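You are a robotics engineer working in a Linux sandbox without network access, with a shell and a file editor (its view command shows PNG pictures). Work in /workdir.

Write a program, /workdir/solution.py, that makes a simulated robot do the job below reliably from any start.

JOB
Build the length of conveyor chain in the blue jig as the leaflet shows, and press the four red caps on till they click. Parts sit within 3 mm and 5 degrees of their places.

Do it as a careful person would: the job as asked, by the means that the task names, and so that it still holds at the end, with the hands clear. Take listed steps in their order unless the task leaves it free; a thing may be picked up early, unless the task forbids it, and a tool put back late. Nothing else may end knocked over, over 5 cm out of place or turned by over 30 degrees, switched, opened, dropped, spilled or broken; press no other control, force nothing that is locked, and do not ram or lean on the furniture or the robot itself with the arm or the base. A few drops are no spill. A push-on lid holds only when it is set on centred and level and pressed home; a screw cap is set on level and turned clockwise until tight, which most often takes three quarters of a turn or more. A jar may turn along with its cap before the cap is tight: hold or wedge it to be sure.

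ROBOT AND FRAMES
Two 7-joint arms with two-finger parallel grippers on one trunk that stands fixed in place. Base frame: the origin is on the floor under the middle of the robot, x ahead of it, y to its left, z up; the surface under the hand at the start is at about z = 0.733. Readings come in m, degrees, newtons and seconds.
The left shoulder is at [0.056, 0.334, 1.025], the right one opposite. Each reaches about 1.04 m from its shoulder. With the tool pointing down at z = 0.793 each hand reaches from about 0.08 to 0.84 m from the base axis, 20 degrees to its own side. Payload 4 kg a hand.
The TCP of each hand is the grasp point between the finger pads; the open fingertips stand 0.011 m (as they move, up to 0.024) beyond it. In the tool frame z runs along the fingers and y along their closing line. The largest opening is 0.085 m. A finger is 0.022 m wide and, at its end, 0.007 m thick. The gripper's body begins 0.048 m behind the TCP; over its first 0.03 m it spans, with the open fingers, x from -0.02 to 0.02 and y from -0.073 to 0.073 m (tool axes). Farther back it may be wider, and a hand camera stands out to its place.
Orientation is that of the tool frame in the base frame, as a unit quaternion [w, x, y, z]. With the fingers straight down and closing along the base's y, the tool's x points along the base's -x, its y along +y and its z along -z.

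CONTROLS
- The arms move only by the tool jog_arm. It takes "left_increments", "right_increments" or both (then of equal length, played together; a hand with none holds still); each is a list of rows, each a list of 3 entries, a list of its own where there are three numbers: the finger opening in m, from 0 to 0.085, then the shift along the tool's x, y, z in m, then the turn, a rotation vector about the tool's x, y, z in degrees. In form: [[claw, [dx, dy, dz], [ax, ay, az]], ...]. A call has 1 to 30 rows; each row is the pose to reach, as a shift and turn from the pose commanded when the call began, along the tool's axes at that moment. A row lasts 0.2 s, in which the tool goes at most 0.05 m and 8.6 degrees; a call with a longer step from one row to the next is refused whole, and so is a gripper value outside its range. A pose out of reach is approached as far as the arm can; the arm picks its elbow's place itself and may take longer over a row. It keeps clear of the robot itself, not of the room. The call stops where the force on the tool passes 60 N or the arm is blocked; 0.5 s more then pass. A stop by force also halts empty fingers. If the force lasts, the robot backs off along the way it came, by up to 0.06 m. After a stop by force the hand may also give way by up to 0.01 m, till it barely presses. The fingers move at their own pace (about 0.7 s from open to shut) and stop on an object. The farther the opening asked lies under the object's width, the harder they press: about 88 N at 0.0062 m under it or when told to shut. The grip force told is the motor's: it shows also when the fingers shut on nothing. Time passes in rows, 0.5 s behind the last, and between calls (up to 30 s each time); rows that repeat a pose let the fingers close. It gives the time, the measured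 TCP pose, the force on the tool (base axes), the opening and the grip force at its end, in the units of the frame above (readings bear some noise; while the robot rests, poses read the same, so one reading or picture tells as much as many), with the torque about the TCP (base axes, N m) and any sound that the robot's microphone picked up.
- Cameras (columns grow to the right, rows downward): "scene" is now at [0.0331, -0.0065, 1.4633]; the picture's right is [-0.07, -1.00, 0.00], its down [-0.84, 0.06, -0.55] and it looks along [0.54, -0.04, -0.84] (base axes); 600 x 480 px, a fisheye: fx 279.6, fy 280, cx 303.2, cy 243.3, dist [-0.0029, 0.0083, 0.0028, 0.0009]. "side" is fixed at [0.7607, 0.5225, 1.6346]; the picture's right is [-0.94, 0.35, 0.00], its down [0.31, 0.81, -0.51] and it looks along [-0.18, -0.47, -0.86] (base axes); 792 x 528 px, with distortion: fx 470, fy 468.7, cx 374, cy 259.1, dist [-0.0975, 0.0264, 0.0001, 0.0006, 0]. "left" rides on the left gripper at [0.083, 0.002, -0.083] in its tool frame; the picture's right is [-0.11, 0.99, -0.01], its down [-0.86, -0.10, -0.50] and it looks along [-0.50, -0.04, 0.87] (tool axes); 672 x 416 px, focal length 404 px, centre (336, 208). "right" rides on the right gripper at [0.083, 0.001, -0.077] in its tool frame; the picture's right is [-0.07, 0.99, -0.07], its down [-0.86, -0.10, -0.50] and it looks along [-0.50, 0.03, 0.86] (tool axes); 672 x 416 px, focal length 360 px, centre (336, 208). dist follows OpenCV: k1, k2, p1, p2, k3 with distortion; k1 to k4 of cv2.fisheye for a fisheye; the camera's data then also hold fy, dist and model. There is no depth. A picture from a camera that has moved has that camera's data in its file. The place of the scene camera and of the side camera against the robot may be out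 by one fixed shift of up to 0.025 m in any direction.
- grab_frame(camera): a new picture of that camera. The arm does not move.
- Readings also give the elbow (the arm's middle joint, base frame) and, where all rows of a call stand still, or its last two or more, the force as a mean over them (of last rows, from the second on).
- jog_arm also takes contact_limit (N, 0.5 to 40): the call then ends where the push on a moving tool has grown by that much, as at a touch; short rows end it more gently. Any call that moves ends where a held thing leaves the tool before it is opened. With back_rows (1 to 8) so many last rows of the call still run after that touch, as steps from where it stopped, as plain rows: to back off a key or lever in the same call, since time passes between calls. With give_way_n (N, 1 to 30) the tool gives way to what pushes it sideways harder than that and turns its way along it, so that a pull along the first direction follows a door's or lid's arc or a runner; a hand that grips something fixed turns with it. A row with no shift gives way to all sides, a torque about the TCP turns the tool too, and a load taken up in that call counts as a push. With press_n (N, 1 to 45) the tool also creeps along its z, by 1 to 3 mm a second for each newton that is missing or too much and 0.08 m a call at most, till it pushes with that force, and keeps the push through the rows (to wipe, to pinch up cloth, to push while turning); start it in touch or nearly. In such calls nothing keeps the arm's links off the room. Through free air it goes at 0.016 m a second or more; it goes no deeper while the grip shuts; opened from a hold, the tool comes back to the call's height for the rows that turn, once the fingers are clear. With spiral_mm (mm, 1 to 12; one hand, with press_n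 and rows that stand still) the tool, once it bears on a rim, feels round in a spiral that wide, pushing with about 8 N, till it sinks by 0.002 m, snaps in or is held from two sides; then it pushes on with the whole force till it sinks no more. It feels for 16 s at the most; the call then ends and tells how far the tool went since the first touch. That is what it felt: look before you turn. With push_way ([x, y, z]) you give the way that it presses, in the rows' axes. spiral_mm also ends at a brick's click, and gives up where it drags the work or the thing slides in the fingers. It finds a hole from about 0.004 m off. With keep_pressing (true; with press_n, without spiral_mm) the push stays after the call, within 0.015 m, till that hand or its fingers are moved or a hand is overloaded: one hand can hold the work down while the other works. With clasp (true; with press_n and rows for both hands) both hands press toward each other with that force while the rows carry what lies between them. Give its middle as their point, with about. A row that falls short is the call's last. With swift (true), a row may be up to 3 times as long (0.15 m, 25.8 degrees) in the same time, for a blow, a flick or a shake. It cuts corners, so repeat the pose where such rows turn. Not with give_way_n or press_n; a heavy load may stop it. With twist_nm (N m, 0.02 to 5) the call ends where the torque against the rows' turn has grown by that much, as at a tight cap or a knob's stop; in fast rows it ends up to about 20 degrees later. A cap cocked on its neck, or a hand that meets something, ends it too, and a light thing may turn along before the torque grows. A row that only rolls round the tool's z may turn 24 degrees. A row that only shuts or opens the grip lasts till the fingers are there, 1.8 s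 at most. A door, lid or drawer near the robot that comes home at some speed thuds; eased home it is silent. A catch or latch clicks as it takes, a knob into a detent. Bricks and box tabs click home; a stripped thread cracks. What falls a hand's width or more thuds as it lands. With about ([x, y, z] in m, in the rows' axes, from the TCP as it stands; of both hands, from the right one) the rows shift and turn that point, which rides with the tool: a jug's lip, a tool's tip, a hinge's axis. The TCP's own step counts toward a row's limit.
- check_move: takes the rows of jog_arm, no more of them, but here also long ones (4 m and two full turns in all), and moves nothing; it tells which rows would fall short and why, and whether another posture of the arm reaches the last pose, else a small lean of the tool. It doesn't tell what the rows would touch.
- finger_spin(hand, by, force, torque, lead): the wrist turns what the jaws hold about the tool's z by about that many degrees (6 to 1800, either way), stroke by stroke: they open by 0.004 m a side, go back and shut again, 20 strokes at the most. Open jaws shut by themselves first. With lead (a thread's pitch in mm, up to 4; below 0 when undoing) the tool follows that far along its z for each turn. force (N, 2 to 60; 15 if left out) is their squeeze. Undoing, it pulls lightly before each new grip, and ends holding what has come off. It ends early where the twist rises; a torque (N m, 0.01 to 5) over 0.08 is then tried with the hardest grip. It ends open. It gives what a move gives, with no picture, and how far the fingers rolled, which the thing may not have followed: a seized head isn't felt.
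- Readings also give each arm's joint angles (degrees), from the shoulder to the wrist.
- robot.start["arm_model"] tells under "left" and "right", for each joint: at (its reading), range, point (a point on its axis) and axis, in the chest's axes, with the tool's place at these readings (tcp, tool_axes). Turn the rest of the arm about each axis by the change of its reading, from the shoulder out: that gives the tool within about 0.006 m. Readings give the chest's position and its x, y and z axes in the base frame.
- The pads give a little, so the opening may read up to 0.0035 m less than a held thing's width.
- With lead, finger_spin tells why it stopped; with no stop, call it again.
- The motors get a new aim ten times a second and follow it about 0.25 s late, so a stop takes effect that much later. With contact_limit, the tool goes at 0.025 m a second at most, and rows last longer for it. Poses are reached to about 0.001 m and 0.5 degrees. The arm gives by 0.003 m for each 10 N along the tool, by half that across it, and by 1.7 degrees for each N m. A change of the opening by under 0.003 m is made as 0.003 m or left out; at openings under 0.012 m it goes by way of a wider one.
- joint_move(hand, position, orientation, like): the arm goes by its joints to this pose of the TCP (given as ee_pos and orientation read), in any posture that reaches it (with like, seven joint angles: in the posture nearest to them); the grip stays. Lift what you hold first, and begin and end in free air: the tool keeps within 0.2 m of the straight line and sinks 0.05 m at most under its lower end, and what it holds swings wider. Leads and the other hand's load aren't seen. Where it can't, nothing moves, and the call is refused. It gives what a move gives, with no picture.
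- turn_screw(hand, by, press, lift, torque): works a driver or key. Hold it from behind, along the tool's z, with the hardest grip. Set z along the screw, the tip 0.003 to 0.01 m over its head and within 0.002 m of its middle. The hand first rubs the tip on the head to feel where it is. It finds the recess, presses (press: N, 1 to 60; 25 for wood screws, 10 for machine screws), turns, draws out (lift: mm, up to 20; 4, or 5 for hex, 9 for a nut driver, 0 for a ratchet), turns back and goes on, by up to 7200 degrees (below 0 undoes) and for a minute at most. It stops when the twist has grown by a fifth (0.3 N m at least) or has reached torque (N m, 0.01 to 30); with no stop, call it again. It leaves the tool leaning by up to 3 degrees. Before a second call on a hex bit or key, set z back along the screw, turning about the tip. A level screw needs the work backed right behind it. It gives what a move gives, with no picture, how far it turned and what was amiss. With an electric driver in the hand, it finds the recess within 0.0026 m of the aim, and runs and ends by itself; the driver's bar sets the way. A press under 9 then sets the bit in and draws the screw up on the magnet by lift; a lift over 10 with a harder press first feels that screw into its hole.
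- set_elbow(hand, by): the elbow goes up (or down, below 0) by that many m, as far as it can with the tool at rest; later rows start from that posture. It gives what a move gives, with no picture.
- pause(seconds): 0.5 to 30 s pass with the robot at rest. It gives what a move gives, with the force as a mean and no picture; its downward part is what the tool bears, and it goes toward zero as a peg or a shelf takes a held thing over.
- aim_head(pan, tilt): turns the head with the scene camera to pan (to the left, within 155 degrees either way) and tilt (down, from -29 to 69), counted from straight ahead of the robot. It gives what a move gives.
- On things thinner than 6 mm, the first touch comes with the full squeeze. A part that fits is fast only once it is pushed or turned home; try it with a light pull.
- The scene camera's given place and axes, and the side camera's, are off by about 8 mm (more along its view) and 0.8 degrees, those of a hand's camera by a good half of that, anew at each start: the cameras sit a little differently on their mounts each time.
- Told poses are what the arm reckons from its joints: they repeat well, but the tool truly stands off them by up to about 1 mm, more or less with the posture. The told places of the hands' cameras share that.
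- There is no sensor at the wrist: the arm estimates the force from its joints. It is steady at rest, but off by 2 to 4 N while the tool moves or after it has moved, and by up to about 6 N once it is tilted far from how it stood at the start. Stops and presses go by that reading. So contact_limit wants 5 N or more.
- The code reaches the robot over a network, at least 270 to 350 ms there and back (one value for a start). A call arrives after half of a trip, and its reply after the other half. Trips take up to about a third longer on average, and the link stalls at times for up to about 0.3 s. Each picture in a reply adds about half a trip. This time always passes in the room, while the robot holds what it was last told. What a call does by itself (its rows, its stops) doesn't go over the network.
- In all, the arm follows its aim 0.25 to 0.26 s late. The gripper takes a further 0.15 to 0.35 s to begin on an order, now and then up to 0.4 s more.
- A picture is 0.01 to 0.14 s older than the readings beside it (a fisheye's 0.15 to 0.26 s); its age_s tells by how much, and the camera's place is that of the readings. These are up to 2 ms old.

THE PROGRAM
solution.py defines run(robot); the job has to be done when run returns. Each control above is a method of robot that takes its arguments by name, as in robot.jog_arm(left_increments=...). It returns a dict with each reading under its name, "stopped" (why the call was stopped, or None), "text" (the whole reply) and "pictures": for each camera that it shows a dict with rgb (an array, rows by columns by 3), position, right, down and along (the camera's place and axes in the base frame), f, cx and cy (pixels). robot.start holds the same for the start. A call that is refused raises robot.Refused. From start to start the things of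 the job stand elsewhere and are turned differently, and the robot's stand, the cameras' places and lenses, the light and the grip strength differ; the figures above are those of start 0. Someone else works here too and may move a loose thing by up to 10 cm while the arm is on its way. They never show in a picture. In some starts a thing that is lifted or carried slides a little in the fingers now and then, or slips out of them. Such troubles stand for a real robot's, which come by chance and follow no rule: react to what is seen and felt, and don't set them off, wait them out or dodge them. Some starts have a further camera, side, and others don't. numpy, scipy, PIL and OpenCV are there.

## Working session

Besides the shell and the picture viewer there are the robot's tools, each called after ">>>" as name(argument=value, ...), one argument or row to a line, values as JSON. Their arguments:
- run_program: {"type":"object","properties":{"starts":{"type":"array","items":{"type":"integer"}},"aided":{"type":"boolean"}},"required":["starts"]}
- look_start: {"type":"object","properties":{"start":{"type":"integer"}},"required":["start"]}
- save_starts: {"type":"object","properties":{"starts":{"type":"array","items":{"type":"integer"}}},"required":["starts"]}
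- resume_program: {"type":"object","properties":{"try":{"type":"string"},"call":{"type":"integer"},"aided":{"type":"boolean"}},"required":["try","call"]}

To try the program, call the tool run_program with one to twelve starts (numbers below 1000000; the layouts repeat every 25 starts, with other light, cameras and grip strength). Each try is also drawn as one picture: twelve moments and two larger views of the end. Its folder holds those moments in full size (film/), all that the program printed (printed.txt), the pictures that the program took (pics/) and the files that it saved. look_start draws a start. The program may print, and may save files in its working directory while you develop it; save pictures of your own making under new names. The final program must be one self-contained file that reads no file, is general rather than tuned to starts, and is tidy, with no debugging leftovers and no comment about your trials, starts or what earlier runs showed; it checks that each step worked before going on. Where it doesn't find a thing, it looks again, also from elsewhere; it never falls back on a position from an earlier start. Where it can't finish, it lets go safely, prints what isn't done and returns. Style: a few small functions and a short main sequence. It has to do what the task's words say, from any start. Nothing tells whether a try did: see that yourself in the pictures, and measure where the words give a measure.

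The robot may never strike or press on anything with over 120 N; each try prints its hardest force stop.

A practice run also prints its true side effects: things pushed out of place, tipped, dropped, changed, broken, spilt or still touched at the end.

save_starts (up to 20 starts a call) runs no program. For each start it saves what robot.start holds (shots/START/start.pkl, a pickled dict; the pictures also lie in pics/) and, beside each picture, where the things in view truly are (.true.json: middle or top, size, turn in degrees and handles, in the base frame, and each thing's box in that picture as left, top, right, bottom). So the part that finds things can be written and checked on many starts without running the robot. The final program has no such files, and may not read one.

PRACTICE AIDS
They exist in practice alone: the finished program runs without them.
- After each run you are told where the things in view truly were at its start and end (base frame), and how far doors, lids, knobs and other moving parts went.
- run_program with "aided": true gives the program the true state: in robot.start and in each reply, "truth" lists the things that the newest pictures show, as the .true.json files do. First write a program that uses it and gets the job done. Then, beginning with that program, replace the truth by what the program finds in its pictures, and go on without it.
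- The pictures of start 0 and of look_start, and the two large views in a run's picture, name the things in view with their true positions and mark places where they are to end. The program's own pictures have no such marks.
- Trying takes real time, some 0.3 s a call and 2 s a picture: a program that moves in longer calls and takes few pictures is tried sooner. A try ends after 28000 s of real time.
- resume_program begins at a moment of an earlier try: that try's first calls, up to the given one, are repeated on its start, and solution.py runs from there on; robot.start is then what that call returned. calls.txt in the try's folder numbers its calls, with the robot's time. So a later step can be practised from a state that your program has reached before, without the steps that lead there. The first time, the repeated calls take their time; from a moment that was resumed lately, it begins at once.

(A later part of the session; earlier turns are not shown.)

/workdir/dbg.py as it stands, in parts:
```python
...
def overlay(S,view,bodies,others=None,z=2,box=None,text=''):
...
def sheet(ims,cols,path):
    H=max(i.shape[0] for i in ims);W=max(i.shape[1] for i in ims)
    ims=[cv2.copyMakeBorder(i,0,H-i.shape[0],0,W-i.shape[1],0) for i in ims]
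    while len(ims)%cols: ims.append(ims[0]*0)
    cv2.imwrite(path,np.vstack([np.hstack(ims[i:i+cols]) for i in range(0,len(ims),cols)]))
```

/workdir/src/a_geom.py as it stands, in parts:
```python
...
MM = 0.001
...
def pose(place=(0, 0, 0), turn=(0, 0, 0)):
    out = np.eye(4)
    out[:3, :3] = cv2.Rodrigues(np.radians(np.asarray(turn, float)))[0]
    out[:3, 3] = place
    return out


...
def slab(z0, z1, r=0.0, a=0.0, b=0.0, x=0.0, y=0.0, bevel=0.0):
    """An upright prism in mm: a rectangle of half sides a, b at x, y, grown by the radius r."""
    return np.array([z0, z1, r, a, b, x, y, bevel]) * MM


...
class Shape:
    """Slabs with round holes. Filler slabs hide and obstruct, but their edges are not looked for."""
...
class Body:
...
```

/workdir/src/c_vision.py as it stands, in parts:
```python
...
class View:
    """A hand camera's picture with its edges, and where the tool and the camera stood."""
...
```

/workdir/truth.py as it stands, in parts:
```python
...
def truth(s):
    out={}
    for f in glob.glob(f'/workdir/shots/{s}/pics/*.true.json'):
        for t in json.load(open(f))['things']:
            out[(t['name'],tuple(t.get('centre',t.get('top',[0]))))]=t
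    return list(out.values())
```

```bash
cd /workdir && cat src/d_arm.py && cat dbg.py truth.py mont.py
```

```text
# ---------------------------------------------------------------- arms

FULL_GAP = 0.085
SWIVELS = np.radians(np.arange(-60, 61, 7.5))


def tool_pose(place, heading=0.0, lean=0.0, roll=0.0):
    """Fingers down with the camera toward the heading; a lean swings the fingertips that way."""
    return pose(place, (0, 0, heading)) @ pose(turn=(0, -lean, 0)) @ pose(turn=(180 + roll, 0, 0))


def swing(axis, angles):
    """Rotation matrices about the y axis (1) or the z axis (2) for an array of angles."""
    out = np.zeros(np.shape(angles) + (3, 3))
    i, j = (axis + 1) % 3, (axis + 2) % 3
    out[..., axis, axis] = 1
    out[..., i, i] = out[..., j, j] = np.cos(angles)
    out[..., j, i], out[..., i, j] = np.sin(angles), -np.sin(angles)
    return out


class Linkage:
    """An arm as a ball shoulder, an elbow and a ball wrist: good enough to choose postures."""

    def __init__(self, model, side):
        points = np.array(model["arm_model"][side]["point"])
        self.shoulder = points[1] + model["chest position"]
        self.head = np.array(model["pictures"]["scene"]["position"])
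        self.lengths = norm(np.diff([*points[[1, 3, 5]], model["arm_model"][side]["tcp"]], axis=0), axis=1)
        self.signs = np.array([-1, 1, 1, 1, 1, 1, 1] if side == "left" else [1, 1, -1, 1, -1, 1, -1])

    def tool(self, joints):
        angles, out = self.signs * joints, pose(self.shoulder)
        for k, length in enumerate(self.lengths):
            out = out @ pose(turn=(0, 0, angles[2 * k])) @ pose(turn=(0, angles[2 * k + 1], 0)) @ pose(UP * length)
        return out @ pose(turn=(0, 0, angles[6] + 180))

    def postures(self, tools):
        """For each tool pose and elbow swivel: the joint angles and their strain (1 or more is ruled out)."""
        tools = np.asarray(tools)[..., None, :, :]
        upper, fore, hand = self.lengths
        wrist = tools[..., :3, 3] - hand * tools[..., :3, 2]
        span = norm(wrist - self.shoulder, axis=-1, keepdims=True)
        out = (wrist - self.shoulder) / span
        left = unit(np.cross(UP, out))
        along = np.clip((span ** 2 + upper ** 2 - fore ** 2) / (2 * span), -upper, upper)
        aside = np.cos(SWIVELS)[:, None] * np.cross(out, left) + np.sin(SWIVELS)[:, None] * left
        elbow = self.shoulder + along * out + np.sqrt(upper ** 2 - along ** 2) * aside
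        axes, angles = np.eye(3), []
        for link in (elbow - self.shoulder, wrist - elbow, tools[..., :3, 2]):
            x, y, z = np.moveaxis((link[..., None, :] @ axes)[..., 0, :], -1, 0)
            angles += [np.arctan2(y, x), np.arctan2(np.hypot(x, y), z)]
            axes = axes @ swing(2, angles[-2]) @ swing(1, angles[-1])
        x, y, _ = np.moveaxis((-tools[..., None, :3, 0] @ axes)[..., 0, :], -1, 0)
        joints = np.degrees(np.stack(angles + [np.arctan2(y, x)], -1)) * self.signs
        wall_limit = np.minimum(-0.375, wrist[..., 1] + 0.08)
        nearness = [(span[..., 0] - 0.66) / 0.062, (0.36 - span[..., 0]) / 0.085,
                    (50 - joints[..., 5]) / 28, (joints[..., 5] - 90) / 20,
                    (abs(joints[..., 0]) - 60) / 50, (abs(joints[..., 2]) - 70) / 50,
                    (abs(joints[..., 4]) - 80) / 70, (abs(joints[..., 6]) - 110) / 52,
                    (0.32 - norm(elbow - self.head, axis=-1)) / 0.09, (wall_limit + 0.04 - elbow[..., 1]) / 0.04]
        nearness = np.maximum(np.broadcast_arrays(*nearness, abs(SWIVELS) / 1.3), 0)
        return joints, np.where(nearness.max(0) < 1, (nearness ** 2).sum(0) / len(nearness), nearness.max(0))

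    def strain(self, tools):
        return self.postures(tools)[1].min(-1)

    def posture(self, tool, like, pull):
        joints, strain = self.postures(tool)
        return joints[np.argmin(strain + pull * (((joints - like) / 90) ** 2).sum(-1))]

    def route(self, first, last, depth=3):
        """Postures through which joint moves keep the tool near the straight line and never far under it."""
        start, end = self.tool(first), self.tool(last)
        shares = np.array([0.25, 0.5, 0.75])
        between = [self.tool(first + share * (last - first)) for share in shares]
        off = np.array([t[:3, 3] for t in between]) - start[:3, 3] - np.outer(shares, (end - start)[:3, 3])
        if depth == 0 or (off[:, 2].min() > -0.006 and norm(off, axis=1).max() < 0.03):
            return [last]
        middle = self.posture(pose(-off[1]) @ between[1], (first + last) / 2, 5)
        return self.route(first, middle, depth - 1) + self.route(middle, last, depth - 1)


class Arm:
    """Moves one hand to poses in the base frame and takes its pictures."""

    def __init__(self, robot, side):
        self.robot, self.side, self.reply = robot, side, robot.start
        self.linkage = Linkage(robot.start, side)
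        self.aim, self.opening = self.tool, min(self.gap, FULL_GAP)
        self.told_mount = self.mount = inv(self.tool) @ camera_frame(robot.start["pictures"][side])

    @property
    def tool(self):
        turn = Rotation.from_quat(np.roll(self.reply[self.side + "_orientation"], -1))
        return pose(self.reply[self.side + "_ee_pos"], turn.as_rotvec(degrees=True))

    @property
    def gap(self):
        return self.reply[self.side + "_finger_gap"]

    @property
    def force(self):
        return np.array(self.reply[self.side + "_ft_force"])

    @property
    def joints(self):
        return np.array(self.reply[self.side + "_joint angles"])

    def jog(self, goal=None, opening=None, step=0.03, rest=0, **options):
        """Goes straight to the goal, by `step` a row; false if the move was stopped or fell short."""
        change = inv(self.aim) @ (self.aim if goal is None else goal)
        shift, turn = change[:3, 3], turn_of(change)
        self.opening = self.opening if opening is None else float(np.clip(opening, 0, FULL_GAP))
        count = min(int(max(norm(shift) / step, norm(turn) / 6)) + 1, 30 - rest)
        shares = np.minimum(np.arange(1, count + rest + 1) / count, 1)
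        rows = [[self.opening, (share * shift).tolist(), (share * turn).tolist()] for share in shares]
        self.reply = self.robot.jog_arm(**{self.side + "_increments": rows}, **options)
        arrived = not self.reply["stopped"] and "out of reach" not in self.reply["text"]
        self.aim = self.aim @ change if arrived and "press_n" not in options else self.tool
        return arrived

    def travel(self, goal):
        """Goes to the goal by the joints, through postures that keep the elbow in and the wrist bent."""
        route = self.linkage.route(self.joints, self.linkage.posture(goal, self.joints, 0.01))
        for joints, stop in zip(route, [self.linkage.tool(joints) for joints in route[:-1]] + [goal]):
            quaternion = np.roll(Rotation.from_matrix(stop[:3, :3]).as_quat(), 1)
            self.reply = self.robot.joint_move(hand=self.side, position=stop[:3, 3].tolist(),
                                               orientation=quaternion.tolist(), like=joints.tolist())
            self.aim = self.tool if self.reply["stopped"] else stop
            if self.reply["stopped"]:
                raise Trouble(self.reply["stopped"])

    def look(self):
        picture = self.robot.grab_frame(camera=self.side)["pictures"][self.side]
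        return View(picture, camera_frame(picture) @ inv(self.told_mount), self.mount, self.gap)


import cv2,numpy as np
def overlay(S,view,bodies,others=None,z=2,box=None,text=''):
    im=cv2.resize((255*(np.clip(view.image,0,255)/255)**.75).astype(np.uint8)[...,::-1],None,fx=z,fy=z,interpolation=cv2.INTER_CUBIC)
    for b in bodies:
        oth=[o for o in (bodies if others is None else others) if o is not b]
        if b.kind=='finger': oth=[]
        ol=view.outline(b,oth)
        if not len(ol[0]): continue
        px=view.project(S.apply(b.frame,ol[0]));sup=view.support(b,oth)
        for p,s in zip(px,sup):
            cv2.circle(im,tuple(np.rint(((p+.5)*z-.5)*8).astype(int)),7,(0,int(255*s),int(255*(1-s))),-1,cv2.LINE_AA,3)
    if box is not None:
        u,v,r=box;im=cv2.getRectSubPix(im,(int(2*r*z),int(2*r*z)),(float(u*z),float(v*z)))
    cv2.putText(im,text,(4,16),0,.55,(255,0,255),1)
    return im
def sheet(ims,cols,path):
    H=max(i.shape[0] for i in ims);W=max(i.shape[1] for i in ims)
    ims=[cv2.copyMakeBorder(i,0,H-i.shape[0],0,W-i.shape[1],0) for i in ims]
    while len(ims)%cols: ims.append(ims[0]*0)
    cv2.imwrite(path,np.vstack([np.hstack(ims[i:i+cols]) for i in range(0,len(ims),cols)]))
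import json,glob
def truth(s):
    out={}
    for f in glob.glob(f'/workdir/shots/{s}/pics/*.true.json'):
        for t in json.load(open(f))['things']:
            out[(t['name'],tuple(t.get('centre',t.get('top',[0]))))]=t
    return list(out.values())
import sys,cv2,numpy as np
# usage: mont.py out cols scale rot files...
out,cols,sc,rot=sys.argv[1],int(sys.argv[2]),float(sys.argv[3]),int(sys.argv[4])
ims=[]
for f in sys.argv[5:]:
    im=cv2.imread(f)
    if rot: im=im[::-1,::-1].copy()
    im=cv2.resize(im,None,fx=sc,fy=sc,interpolation=cv2.INTER_CUBIC if sc>1 else cv2.INTER_AREA)
    cv2.putText(im,'/'.join(f.split('/')[-3:]).replace('pics/','')[:-4],(3,14),0,.45,(255,0,255),1)
    ims.append(im)
H=max(i.shape[0] for i in ims);W=max(i.shape[1] for i in ims)
ims=[cv2.copyMakeBorder(i,0,H-i.shape[0],0,W-i.shape[1],0) for i in ims]
while len(ims)%cols: ims.append(ims[0]*0)
cv2.imwrite(out,np.vstack([np.hstack(ims[i:i+cols]) for i in range(0,len(ims),cols)]))
```

```bash
cd /workdir && cat dims.py; tail -120 solution.py
```

```text
import pickle,sys,types,numpy as np,time,os
S=types.ModuleType('S');exec(open('src/a_geom.py').read()+open('src/c_vision.py').read(),S.__dict__)
globals().update({k:v for k,v in S.__dict__.items() if not k.startswith('__')})
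from truth import truth
import dbg
D=dict(jL=167.4,jW=35.7,jH=15.6,rH=20.7,r0=15.75,r1=25.9,rL=152.1,bH=19.8,bW=15.9,b0=9.6,b1=91.8,pegx=127,pegr=5.9,pegH=38,pegc=1.3,sx=159.3,sy=27.6,sr=5,sz=16.2,jz=.6,
 pa=25.4,pr=14.8,pt=4.7,pinr=6,pinH=45.1,pinc=1.3,ba=25.4,br=14.9,bt=4.8,bur=9.4,buH=25.7,buc=.7,bh=6.45,bhc=0.0,
 ror=15.8,roH=16,roc=.3,roh=10,rohc=.4,car=11.3,caH=14.3,cac=2.2,ia=25.4,ir=14.9,it=4.4,ih=10.,oa=25.4,or_=14.9,ot=4.4,oh=6.4,rack=15,z0=.4,cz=.3)
SC=float(os.environ.get('SC',1));D={k:v*SC for k,v in D.items()};D['rack']=15.3
D.update(fw=11,fr=5,ftip=11,f0=0,f1=1.6,f2=6.7,fx=0,cx=0,cy=0)
def shapes(D):
    d=types.SimpleNamespace(**D);pm=(1,-1)
    return {'jig':Shape([slab(d.jz,d.jH,a=d.jL,b=d.jW),slab(d.jH,d.bH,a=d.b0,b=d.bW)]+[slab(d.jH,d.rH,a=d.rL,b=(d.r1-d.r0)/2,y=k*(d.r1+d.r0)/2) for k in pm]
        +[slab(d.jH,d.bH,a=(d.rL-d.b1)/2,b=d.bW,x=k*(d.rL+d.b1)/2) for k in pm]+[slab(d.bH,d.pegH,d.pegr,x=k*d.pegx,bevel=d.pegc) for k in pm]
        +[slab(d.sz,d.sz,d.sr,x=k*d.sx,y=j*d.sy) for k in pm for j in pm],spacing=2.5),
     'pin link':Shape([slab(d.z0,d.pt,d.pr,d.pa)]+[slab(d.pt,d.pinH,d.pinr,x=k*d.pa,bevel=d.pinc) for k in pm]),
     'bush link':Shape([slab(d.z0,d.bt,d.br,d.ba)]+[slab(d.bt,d.buH,d.bur,x=k*d.ba,bevel=d.buc) for k in pm],[slab(0,d.buH,d.bh,x=k*d.ba,bevel=d.bhc) for k in pm]),
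     'chain roller':Shape([slab(d.z0,d.roH,d.ror,bevel=d.roc)],[slab(d.z0,d.roH,d.roh,bevel=d.rohc)]),
     'cap':Shape([slab(d.cz,d.caH,d.car,bevel=d.cac)]),
     'inner plate':Shape([slab(d.rack,d.rack+d.it,d.ir,d.ia)],[slab(d.rack,d.rack+d.it,d.ih,x=k*d.ia) for k in pm]),
     'outer plate':Shape([slab(d.rack,d.rack+d.ot,d.or_,d.oa)],[slab(d.rack,d.rack+d.ot,d.oh,x=k*d.oa) for k in pm]),
     'finger':Shape([slab(z0,z1,d.fr,d.fw-d.fr,30-d.fr,x=d.fx,y=30-d.ftip+11) for z0,z1 in((d.f0,d.f1),(d.f1,d.f2))],filler=[slab(7,17,a=7.5,b=30,y=35),slab(0,45,a=14,b=20,y=57)])}
def finger_frames(tool,gap):
    link=lambda g:np.sqrt(.05715**2-(g/2-.005)**2)
    tip=.011+link(gap)-link(.0853)
    return [tool@pose(turn=(0,0,a))@pose((0,gap/2,tip),(-90,0,0)) for a in(0,180)]
SH=shapes(D)
S.fingers_at=lambda tool,gap:[Body('finger',SH['finger'],f) for f in finger_frames(tool,gap)]
def main(log,start,jig,caps,out):
    global SH
    L=pickle.load(open(log,'rb'));V=[];M0={}
    for l in L:
        tool=pose(l['p'],Rotation.from_quat(l['quat']).as_rotvec(degrees=True));l['m']=inv(tool)@camera_frame(l)
    for sd in('left','right'):
        ms=[l['m'] for l in L if l['side']==sd];M0[sd]=pose(np.median([m[:3,3] for m in ms],0),np.median([turn_of(m) for m in ms],0))
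    for l in L:
        v=View(l,camera_frame(l)@inv(M0[l['side']]),M0[l['side']],l['gap']);v.side=l['side'];v.t0=v.tool;V.append(v)
    T=truth(start);tz=np.mean([t['foot_top_z'][0] for t in T if 'plate' not in t['name']])
    B=[(t['name'],*t['centre'][:2],t['yaw']) for t in T if 'cap' not in t['name']]+[('jig',*jig)]+[('cap',*c,0) for c in caps]
    names=list(D);nd=len(names);nb=len(B);nv=len(V)
    sig=np.r_[[1.0]*nd,np.tile([4e-3]*3+[.6]*3,2),.03e-3,np.concatenate([[5e-3,5e-3,3] if b[0] in('jig','cap') else [.7e-3,.7e-3,.6] for b in B]),np.tile([.4e-3]*3+[.06]*3,nv)]
    x=np.zeros(len(sig));od,ob,ov=nd,nd+13,nd+13+3*nb
    def state(x,shp=None):
        d={k:D[k]+x[i] for i,k in enumerate(names)};shp=shp or shapes(d)
        for i,v in enumerate(V):
            k=od+6*(v.side=='right');v.mount=nudged(M0[v.side],x[k:k+6]);v.tool=nudged(v.t0,x[ov+6*i:ov+6*i+6])
            v.centre=np.array([335.5+d['cx'],207.5+d['cy']]);v.focal=L[i]['f']
        return shp,[Body(b[0],shp[b[0]],pose((b[1]+x[ob+3*j],b[2]+x[ob+3*j+1],tz+x[od+12]),(0,0,b[3]+x[ob+3*j+2]))) for j,b in enumerate(B)]
    shp,bodies=state(x)
    # rough mounts from slides
    from scipy.optimize import least_squares
    obs=[]
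    for v in V:
        for b in bodies:
            if b.kind not in('jig','cap') and v.inside(v.project(b.middle),60):
                sc,b2=v.slide(b,.012)
                if sc>.6: obs.append((v,b.middle,v.project(b2.middle)))
    def f(m):
        x[od:od+12]=m*sig[od:od+12];state(x,shp);return np.r_[np.concatenate([v.project(P)-u for v,P,u in obs]),m]
    f(least_squares(f,np.zeros(12),loss='soft_l1').x);print(len(obs),x[od:od+12].round(4))
    for j,b in enumerate(bodies):
        if b.kind in('jig','cap'):
            r=[v.slide(b,.035) for v in V if v.inside(v.project(b.middle),60)]
            r=[q[1].frame[:2,3] for q in r if q[0]>.55]
            if r: B[j]=(b.kind,*np.median(r,0),B[j][3])
    shp,bodies=state(x);j=[b.kind for b in bodies].index('jig');v=[v for v,l in zip(V,L) if l['tag']=='jig'][0]
    b=max((v.slide(bodies[j].at(bodies[j].frame@pose(turn=(0,0,a))),.035) for a in range(-6,7)),key=lambda r:r[0])[1];B[j]=('jig',*b.frame[:2,3],yaw_of(b.frame))
    for it,gate in enumerate((4,3,2,1.5,1.2,1,.8,.8,.7,.7)):
        shp,bodies=state(x);SH=shp;obs=[]
        for i,v in enumerate(V):
            allb=bodies+v.fingers
            for j,b in enumerate(allb):
                if b.kind not in('jig','finger') and not v.inside(v.project(b.middle),10): continue
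                if b.kind=='finger' and v.gap<.08: continue
                eye=(inv(b.frame)@v.camera)[:3,3]
                ol=v.outline(b,[o for o in bodies if o is not b] if b.kind!='finger' else [])
                if len(ol[0])<10: continue
                idx=cKDTree(b.shape.edges(eye)[0]).query(ol[0])[1]
                fo,no,tr=v.match(inv(v.camera)@b.frame,ol)
                obs.append((i,j,idx,eye,fo,no,tr*(.15 if b.kind=='finger' else 1)*(it>1 or b.kind!='finger'),ol[0],b.kind))
        def res(x,o_sel,newshape=False):
            s2,bs=state(x,None if newshape else shp);out=[]
            for o in o_sel:
                i,j,idx,eye,fo,no,tr,pts,kind=obs[o];v=V[i]
                fr=bs[j].frame if j<nb else finger_frames(v.tool,v.gap)[j-nb]
                if newshape:
                    e=s2[kind].edges(eye)[0]
                    if len(e)>idx.max() and abs(e[idx]-pts).max()<1e-5: pts=e[idx]
                out.append(((v.project(apply(fr,pts))-fo)*no).sum(1))
            return out
        r0=res(x,range(len(obs)));offs=np.r_[0,np.cumsum([len(r) for r in r0])]
        J=np.zeros((offs[-1],len(x)),np.float32)
        for k in range(0 if it>0 else nd,len(x)):
            sel=range(len(obs)) if k<ob else [o for o in range(len(obs)) if (obs[o][1]==(k-ob)//3 if k<ov else obs[o][0]==(k-ov)//6)]
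            x2=x.copy();x2[k]+=sig[k]*1e-3
            for o,r in zip(sel,res(x2,sel,k<nd)): J[offs[o]:offs[o+1],k]=(r-r0[o])/1e-3
        r=np.concatenate(r0);tr=np.concatenate([o[6] for o in obs]);ch=np.zeros(len(x))
        for _ in range(3):
            w=(tr/(1+((r+J@ch.astype(np.float32))/gate)**2)**2/(2*gate)**2).astype(np.float32)
            H=(J.T*w)@J+np.eye(len(x));ch=-np.linalg.solve(H,(J.T*w)@r.astype(np.float32)+x/sig)
        x=x+ch*sig
        pass
    shp,bodies=state(x);SH=shp
    print();print({k:round(float(D[k]+x[i])/(SC if i<names.index('fw') and k!='rack' else 1),2) for i,k in enumerate(names)})
    print('mount',(x[od:od+12].reshape(2,6)*[1e3,1e3,1e3,1,1,1]).round(2),'tz',x[od+12].round(4),tz)
    e=x[ov:].reshape(-1,6)*[1e3,1e3,1e3,1,1,1];print('view err sd',e.std(0).round(2),'max',abs(e).max(0).round(2))
    print('jig',bodies[-1-len(caps)].frame[:3,3],yaw_of(bodies[-1-len(caps)].frame))
    pickle.dump({k:D[k]+x[i] for i,k in enumerate(names)},open(out,'wb'))
    return V,bodies
if __name__=='__main__':
    st=int(sys.argv[1])
    a={24:('runs/007_start24/log.pkl',24,(.606,-.045,91),[(.79,-.075),(.905,-.37),(.52,-.155),(.72,.225)]),9:('runs/008_start9/log.pkl',9,(.607,-.135,81),[]),3:('runs/008_start3/log.pkl',3,(.567,-.058,96),[])}[st]
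    V,bodies=main(*a,f'dims{st}.pkl')
    pickle.dump([(v.tool,v.mount) for v in V],open(f'cal{st}.pkl','wb'))
    dbg.sheet([dbg.overlay(S,V[i],bodies+V[i].fingers,z=1) for i in(0,1,2,3,7,8)],3,f'v/d{st}.png')
                    (abs(joints[..., 4]) - 80) / 70, (abs(joints[..., 6]) - 110) / 52,
                    (0.32 - norm(elbow - self.head, axis=-1)) / 0.09, (wall_limit + 0.04 - elbow[..., 1]) / 0.04]
        nearness = np.maximum(np.broadcast_arrays(*nearness, abs(SWIVELS) / 1.3), 0)
        return joints, np.where(nearness.max(0) < 1, (nearness ** 2).sum(0) / len(nearness), nearness.max(0))

    def strain(self, tools):
        return self.postures(tools)[1].min(-1)

    def posture(self, tool, like, pull):
        joints, strain = self.postures(tool)
        return joints[np.argmin(strain + pull * (((joints - like) / 90) ** 2).sum(-1))]

    def route(self, first, last, depth=3):
        """Postures through which joint moves keep the tool near the straight line and never far under it."""
        start, end = self.tool(first), self.tool(last)
        shares = np.array([0.25, 0.5, 0.75])
        between = [self.tool(first + share * (last - first)) for share in shares]
        off = np.array([t[:3, 3] for t in between]) - start[:3, 3] - np.outer(shares, (end - start)[:3, 3])
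        if depth == 0 or (off[:, 2].min() > -0.006 and norm(off, axis=1).max() < 0.03):
            return [last]
        middle = self.posture(pose(-off[1]) @ between[1], (first + last) / 2, 5)
        return self.route(first, middle, depth - 1) + self.route(middle, last, depth - 1)


class Arm:
    """Moves one hand to poses in the base frame and takes its pictures."""

    def __init__(self, robot, side):
        self.robot, self.side, self.reply = robot, side, robot.start
        self.linkage = Linkage(robot.start, side)
        self.aim, self.opening = self.tool, min(self.gap, FULL_GAP)
        self.told_mount = self.mount = inv(self.tool) @ camera_frame(robot.start["pictures"][side])

    @property
    def tool(self):
        turn = Rotation.from_quat(np.roll(self.reply[self.side + "_orientation"], -1))
        return pose(self.reply[self.side + "_ee_pos"], turn.as_rotvec(degrees=True))

    @property
    def gap(self):
        return self.reply[self.side + "_finger_gap"]

    @property
    def force(self):
        return np.array(self.reply[self.side + "_ft_force"])

    @property
    def joints(self):
        return np.array(self.reply[self.side + "_joint angles"])

    def jog(self, goal=None, opening=None, step=0.03, rest=0, **options):
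        """Goes straight to the goal, by `step` a row; false if the move was stopped or fell short."""
        change = inv(self.aim) @ (self.aim if goal is None else goal)
        shift, turn = change[:3, 3], turn_of(change)
        self.opening = self.opening if opening is None else float(np.clip(opening, 0, FULL_GAP))
        count = min(int(max(norm(shift) / step, norm(turn) / 6)) + 1, 30 - rest)
        shares = np.minimum(np.arange(1, count + rest + 1) / count, 1)
        rows = [[self.opening, (share * shift).tolist(), (share * turn).tolist()] for share in shares]
        self.reply = self.robot.jog_arm(**{self.side + "_increments": rows}, **options)
        arrived = not self.reply["stopped"] and "out of reach" not in self.reply["text"]
        self.aim = self.aim @ change if arrived and "press_n" not in options else self.tool
        return arrived

    def travel(self, goal):
        """Goes to the goal by the joints, through postures that keep the elbow in and the wrist bent."""
        route = self.linkage.route(self.joints, self.linkage.posture(goal, self.joints, 0.01))
        for joints, stop in zip(route, [self.linkage.tool(joints) for joints in route[:-1]] + [goal]):
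            quaternion = np.roll(Rotation.from_matrix(stop[:3, :3]).as_quat(), 1)
            self.reply = self.robot.joint_move(hand=self.side, position=stop[:3, 3].tolist(),
                                               orientation=quaternion.tolist(), like=joints.tolist())
            self.aim = self.tool if self.reply["stopped"] else stop
            if self.reply["stopped"]:
                raise Trouble(self.reply["stopped"])

    def look(self):
        picture = self.robot.grab_frame(camera=self.side)["pictures"][self.side]
        return View(picture, camera_frame(picture) @ inv(self.told_mount), self.mount, self.gap)


import pickle
def say(A,goal,tag=''):
    o=A.reply
    ex=[l for l in o['text'].split('\n') if not l.startswith(('left_','right_','clock','chest','head','left joints','right joints'))]
    print(tag,A.side[0],o['clock'],'err',np.round((A.tool-goal)[:3,3]*1000,1).tolist(),np.round(turn_of(A.tool@inv(goal)),1).tolist(),'q',np.round(A.joints).astype(int).tolist(),'Ey',round(o[A.side+'_elbow'][1],2),*ex)
def run(robot):
    L=Arm(robot,'left');R=Arm(robot,'right');LOG=[]
    c=robot.start['pictures']['scene']
    J=np.array([.607,-.135,.745]) if robot.start['truth'][0]['size'][0]>.08 else np.array([.567,-.058,.745])
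    jm=robot.joint_move
    def jm2(**k):
        o=jm(**k);print('   jm',o['clock'],np.round(np.array(o[k['hand']+'_joint angles'])-k['like']).astype(int).tolist());return o
    robot.joint_move=jm2
    def look(A,t,dist,head,lean,tag=''):
        T=tool_pose((0,0,0),head,lean);cam=T@A.mount
        T=pose(np.array(t)-cam[:3,2]*dist-cam[:3,3])@T
        if A.linkage.strain(T)>=1 or T[2,3]<.82: print('skip',tag,A.linkage.strain(T));return
        try: A.travel(T)
        except robot.Refused as e: print('REFUSED',e);return
        say(A,T,tag);A.reply=robot.pause(seconds=.5)
        c=robot.grab_frame(camera=A.side)['pictures'][A.side]
        LOG.append(dict(c,side=A.side,p=A.tool[:3,3],quat=Rotation.from_matrix(A.tool[:3,:3]).as_quat(),gap=A.gap,tag=tag))
    try:
        L.travel(tool_pose((.38,.42,1.02)))
        for A,sg in((R,-1),(L,1)):
            Y=np.array([0,sg,0.])
            look(A,(.45,-.03+sg*.27,.73),.42,0,30,'survey')
            look(A,(.8,-.03+sg*.27,.73),.43,0,45,'survey')
            look(A,(.85,J[1],.73),.47,0,55,'survey')
            look(A,J,.3,0,30,'jig')
            look(A,J+[-.02,0,0],.22,0,50,'jig')
            look(A,J+Y*.06,.21,-sg*60,15,'jig')
            look(A,J+Y*.1,.21,sg*25,10,'jig')
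            for t in robot.start['truth']:
                if (A is L and 'link' in t['name']) or (A is R and 'outer' in t['name']): look(A,t['centre'],.21,0,25,t['name'])
            T=tool_pose((.55,sg*.1,.9),0,15);A.travel(T);say(A,T,'T');A.jog();say(A,T,'zero')
            for d,st in(((.03,0,-.01),.03),((.03,0,-.02),.004),((.03,0,-.025),.002),((.0305,0,-.03),.002),((.0305,.0005,-.035),.002),((.0305,.0005,-.06),.002),((.0305,.0005,-.06),.002)):
                A.jog(pose(d)@T,step=st);say(A,pose(d)@T,'d')
            A.travel(tool_pose((.38,.05+sg*.37,1.02)))
    finally:
        pickle.dump(LOG,open('log.pkl','wb'))
```

```bash
cd /workdir && python3 mont.py v/m.png 2 1 0 start0/pics/000_scene.png start0/pics/000_side.png start0/pics/000_left.png start0/pics/000_right.png; ls runs runs/008_start9 runs/008_start9/pics; python3 mont.py v/m2.png 3 0.9 0 $(ls runs/008_start9/pics/*.png | head -13 | tail -9)
```

```text
runs:
003_start1
004_start0
006_start24
007_start24
008_start3
008_start9

runs/008_start9:
calls.txt
film
film.png
log.pkl
pics
printed.txt
solution.py

runs/008_start9/pics:
000_left.json
000_left.png
000_right.json
000_right.png
000_scene.json
000_scene.png
000_side.json
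000_side.png
011_right.json
011_right.png
024_right.json
024_right.png
028_right.json
028_right.png
034_right.json
034_right.png
046_right.json
046_right.png
050_right.json
050_right.png
058_right.json
058_right.png
085_left.json
085_left.png
091_left.json
091_left.png
094_left.json
094_left.png
099_left.json
099_left.png
105_left.json
105_left.png
110_left.json
110_left.png
116_left.json
116_left.png
120_left.json
120_left.png
125_left.json
125_left.png
130_left.json
130_left.png
134_left.json
134_left.png
```

View /workdir/v/m.png

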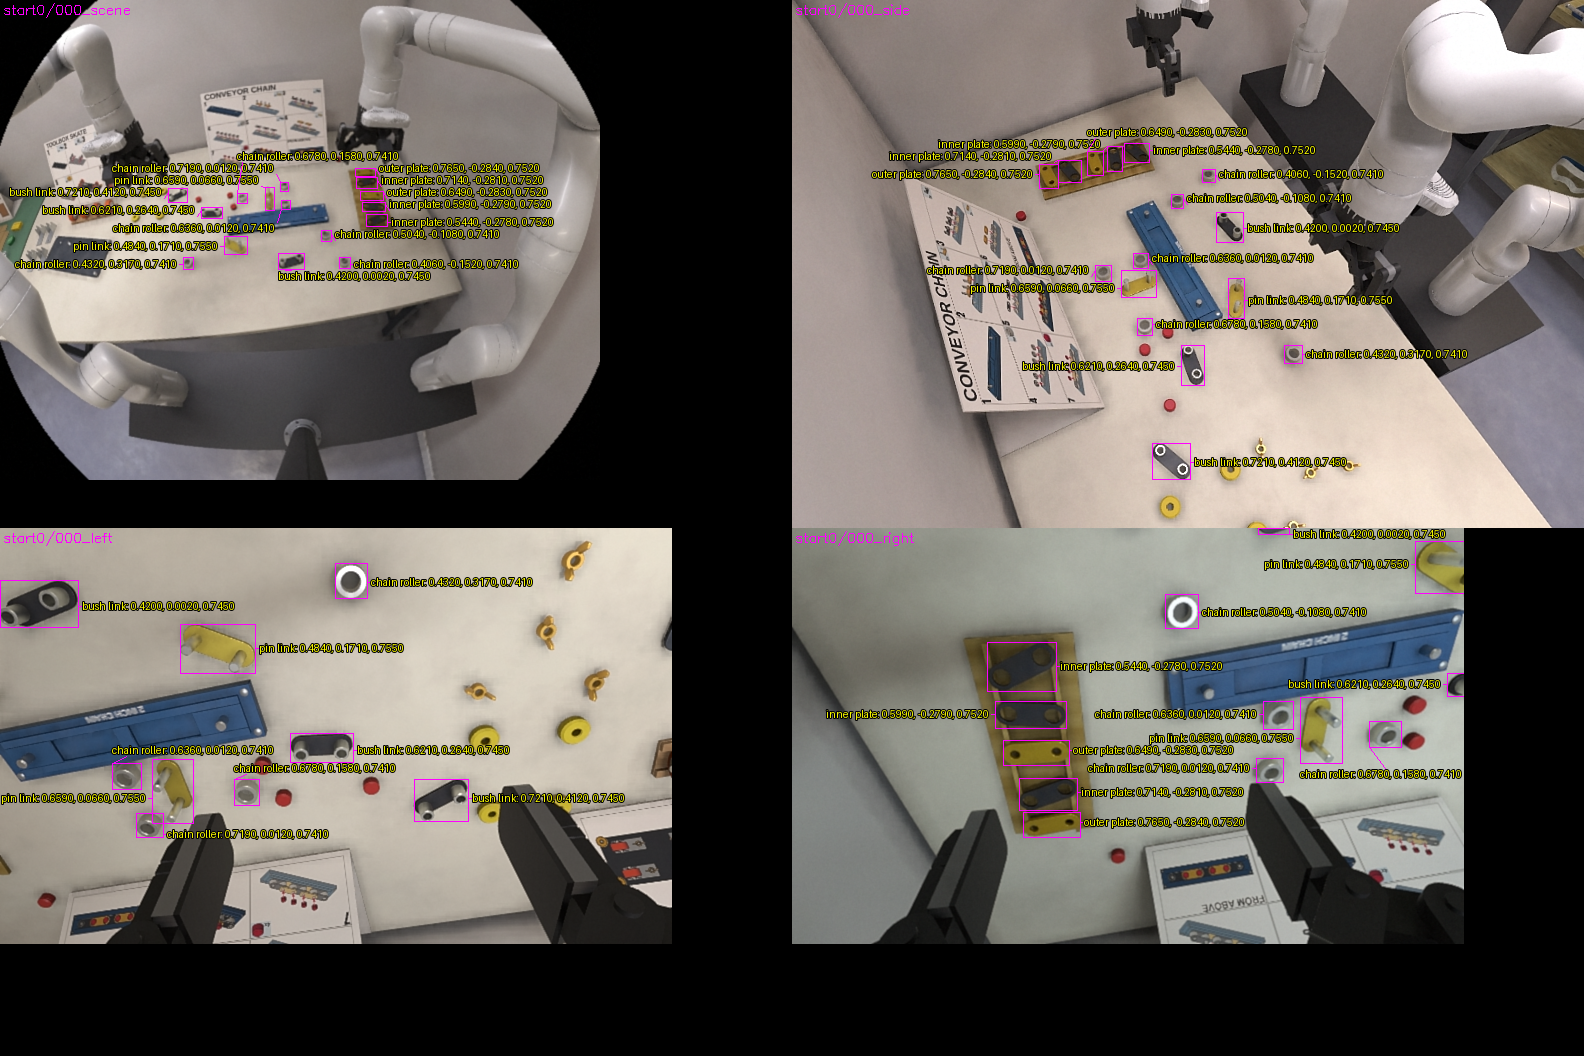

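View /workdir/v/m2.png

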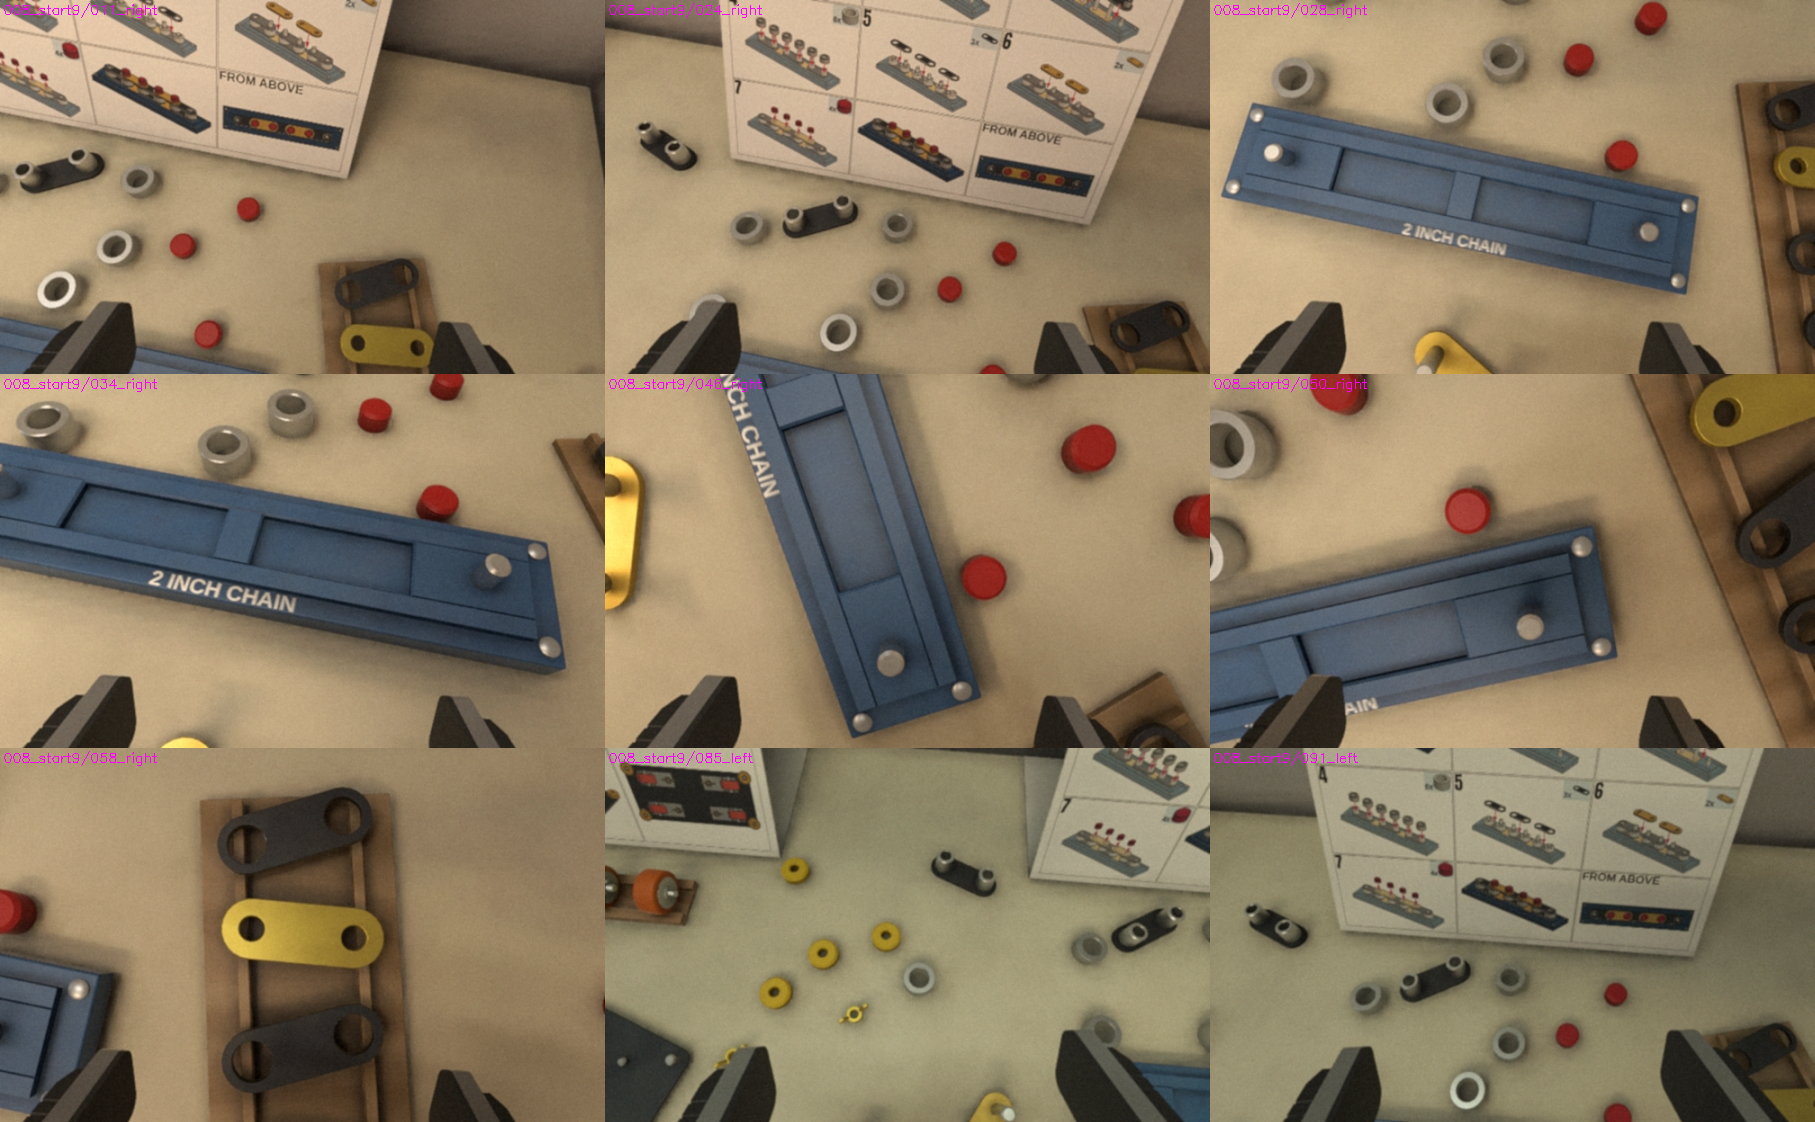

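```bash
cd /workdir && cat > src/b_kit.py <<'EOF'
# ---------------------------------------------------------------- the kit and the hand (mm, before scaling)

HALF = 25.4  # from a link's middle to each of its posts or holes
BOTH = (1, -1)
RACK_HEIGHT = 15 * MM
FULL_GAP = 0.085
FINGER = Shape([slab(0.05, 1.6, 5, 5.93, 25, y=29.8), slab(1.6, 6.7, 5, 5.93, 25, y=29.8)],
               filler=[slab(7, 17, a=7.5, b=30, y=35), slab(0, 45, a=14, b=20, y=57)])


def kit_shapes(scale):
    def pair(*sizes, x=HALF, y=0.0, **more):
        return [slab(*sizes, x=k * x, y=k * y, **more) for k in BOTH]

    plate = [slab(0.3, 4.7, 14.85, HALF)]
    jig = ([slab(0.7, 15.7, a=167.5, b=35.7), slab(15.7, 21.1, a=8.7, b=15.4)]
           + pair(15.7, 21, a=152.1, b=5.3, x=0, y=20.7) + pair(15.7, 21.1, a=30.1, b=15.4, x=122)
           + pair(21.1, 39.1, 6, x=5 * HALF, bevel=1.4)
           + pair(17.3, 17.3, 4.8, x=160, y=27) + pair(17.3, 17.3, 4.8, x=160, y=-27))
    return {"jig": Shape(jig, scale=scale, spacing=2.5),
            "pin link": Shape(plate + pair(4.7, 45.5, 5.95, bevel=1.4), scale=scale),
            "bush link": Shape(plate + pair(4.7, 25.7, 9.35, bevel=0.6), pair(0, 25.7, 6.5), scale=scale),
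            "roller": Shape([slab(0.4, 16.05, 15.75, bevel=0.3)], [slab(0.4, 16.05, 10.05, bevel=0.4)], scale=scale),
            "inner plate": Shape(plate, pair(0.3, 4.7, 9.93), scale=scale),
            "outer plate": Shape(plate, pair(0.3, 4.7, 6.33), scale=scale),
            "cap": Shape([slab(0.3, 14.1, 11.25, bevel=2.2)], scale=scale)}


def fingertip(gap):
    """How far the fingertips stand beyond the TCP: the fingers swing forward on their links as they shut."""
    return np.sqrt(0.05715 ** 2 - (gap / 2 - 0.005) ** 2) - 0.032


def fingers_at(tool, gap):
    return [Body("finger", FINGER, tool @ pose(turn=(0, 0, turn)) @ pose((0, gap / 2, fingertip(gap)), (-90, 0, 0)))
            for turn in (0, 180)]


EOF
sed -i '/^FULL_GAP = 0.085$/d' src/d_arm.py
cat > load.py <<'EOF'
import types,glob,pickle,sys,os,time
S=types.ModuleType('S')
_src=''.join(open(f).read().rstrip('\n')+'\n\n\n' for f in sorted(glob.glob('/workdir/src/[a-y]_*.py')))
open('/workdir/v/_all.py','w').write(_src)
exec(compile(_src,'/workdir/v/_all.py','exec'),S.__dict__)
globals().update({k:v for k,v in S.__dict__.items() if not k.startswith('__')})
from truth import truth
import dbg
LOGS={24:'runs/007_start24/log.pkl',9:'runs/008_start9/log.pkl',3:'runs/008_start3/log.pkl'}
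def old_views(st):
    L=pickle.load(open(LOGS[st],'rb'));C=pickle.load(open(f'cal{st}.pkl','rb'))
    V=[]
    for l,(t,m) in zip(L,C):
        v=View(l,t,m,l['gap']);v.tag=l['tag'];v.side=l['side'];V.append(v)
    return V
def table_z(st): return float(np.mean([t['foot_top_z'][0] for t in truth(st) if 'plate' not in t['name']]))
EOF
cat > t1.py <<'EOF'
from load import *
print(0.011-np.sqrt(0.05715**2-(0.0853/2-0.005)**2))
ims=[]
for st,idx in((9,(1,8)),(3,None)):
    V=old_views(st);print(st,[(i,v.side[0],v.tag) for i,v in enumerate(V)])
    if idx:
        for i in idx: ims.append(dbg.overlay(S,V[i],[],z=1.5,text=f'{st} {i}'))
dbg.sheet(ims,2,'v/a.png')
EOF
python3 t1.py
```

```text
-0.03199534858563191
9 [(0, 'r', 'survey'), (1, 'r', 'survey'), (2, 'r', 'jig'), (3, 'r', 'jig'), (4, 'r', 'jig'), (5, 'r', 'jig'), (6, 'r', 'outer plate'), (7, 'l', 'survey'), (8, 'l', 'survey'), (9, 'l', 'jig'), (10, 'l', 'jig'), (11, 'l', 'jig'), (12, 'l', 'jig'), (13, 'l', 'pin link'), (14, 'l', 'pin link'), (15, 'l', 'bush link'), (16, 'l', 'bush link'), (17, 'l', 'bush link')]
3 [(0, 'r', 'survey'), (1, 'r', 'survey'), (2, 'r', 'jig'), (3, 'r', 'jig'), (4, 'r', 'jig'), (5, 'r', 'jig'), (6, 'r', 'outer plate'), (7, 'r', 'outer plate'), (8, 'l', 'survey'), (9, 'l', 'survey'), (10, 'l', 'jig'), (11, 'l', 'jig'), (12, 'l', 'jig'), (13, 'l', 'jig'), (14, 'l', 'pin link'), (15, 'l', 'pin link'), (16, 'l', 'bush link'), (17, 'l', 'bush link')]
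```

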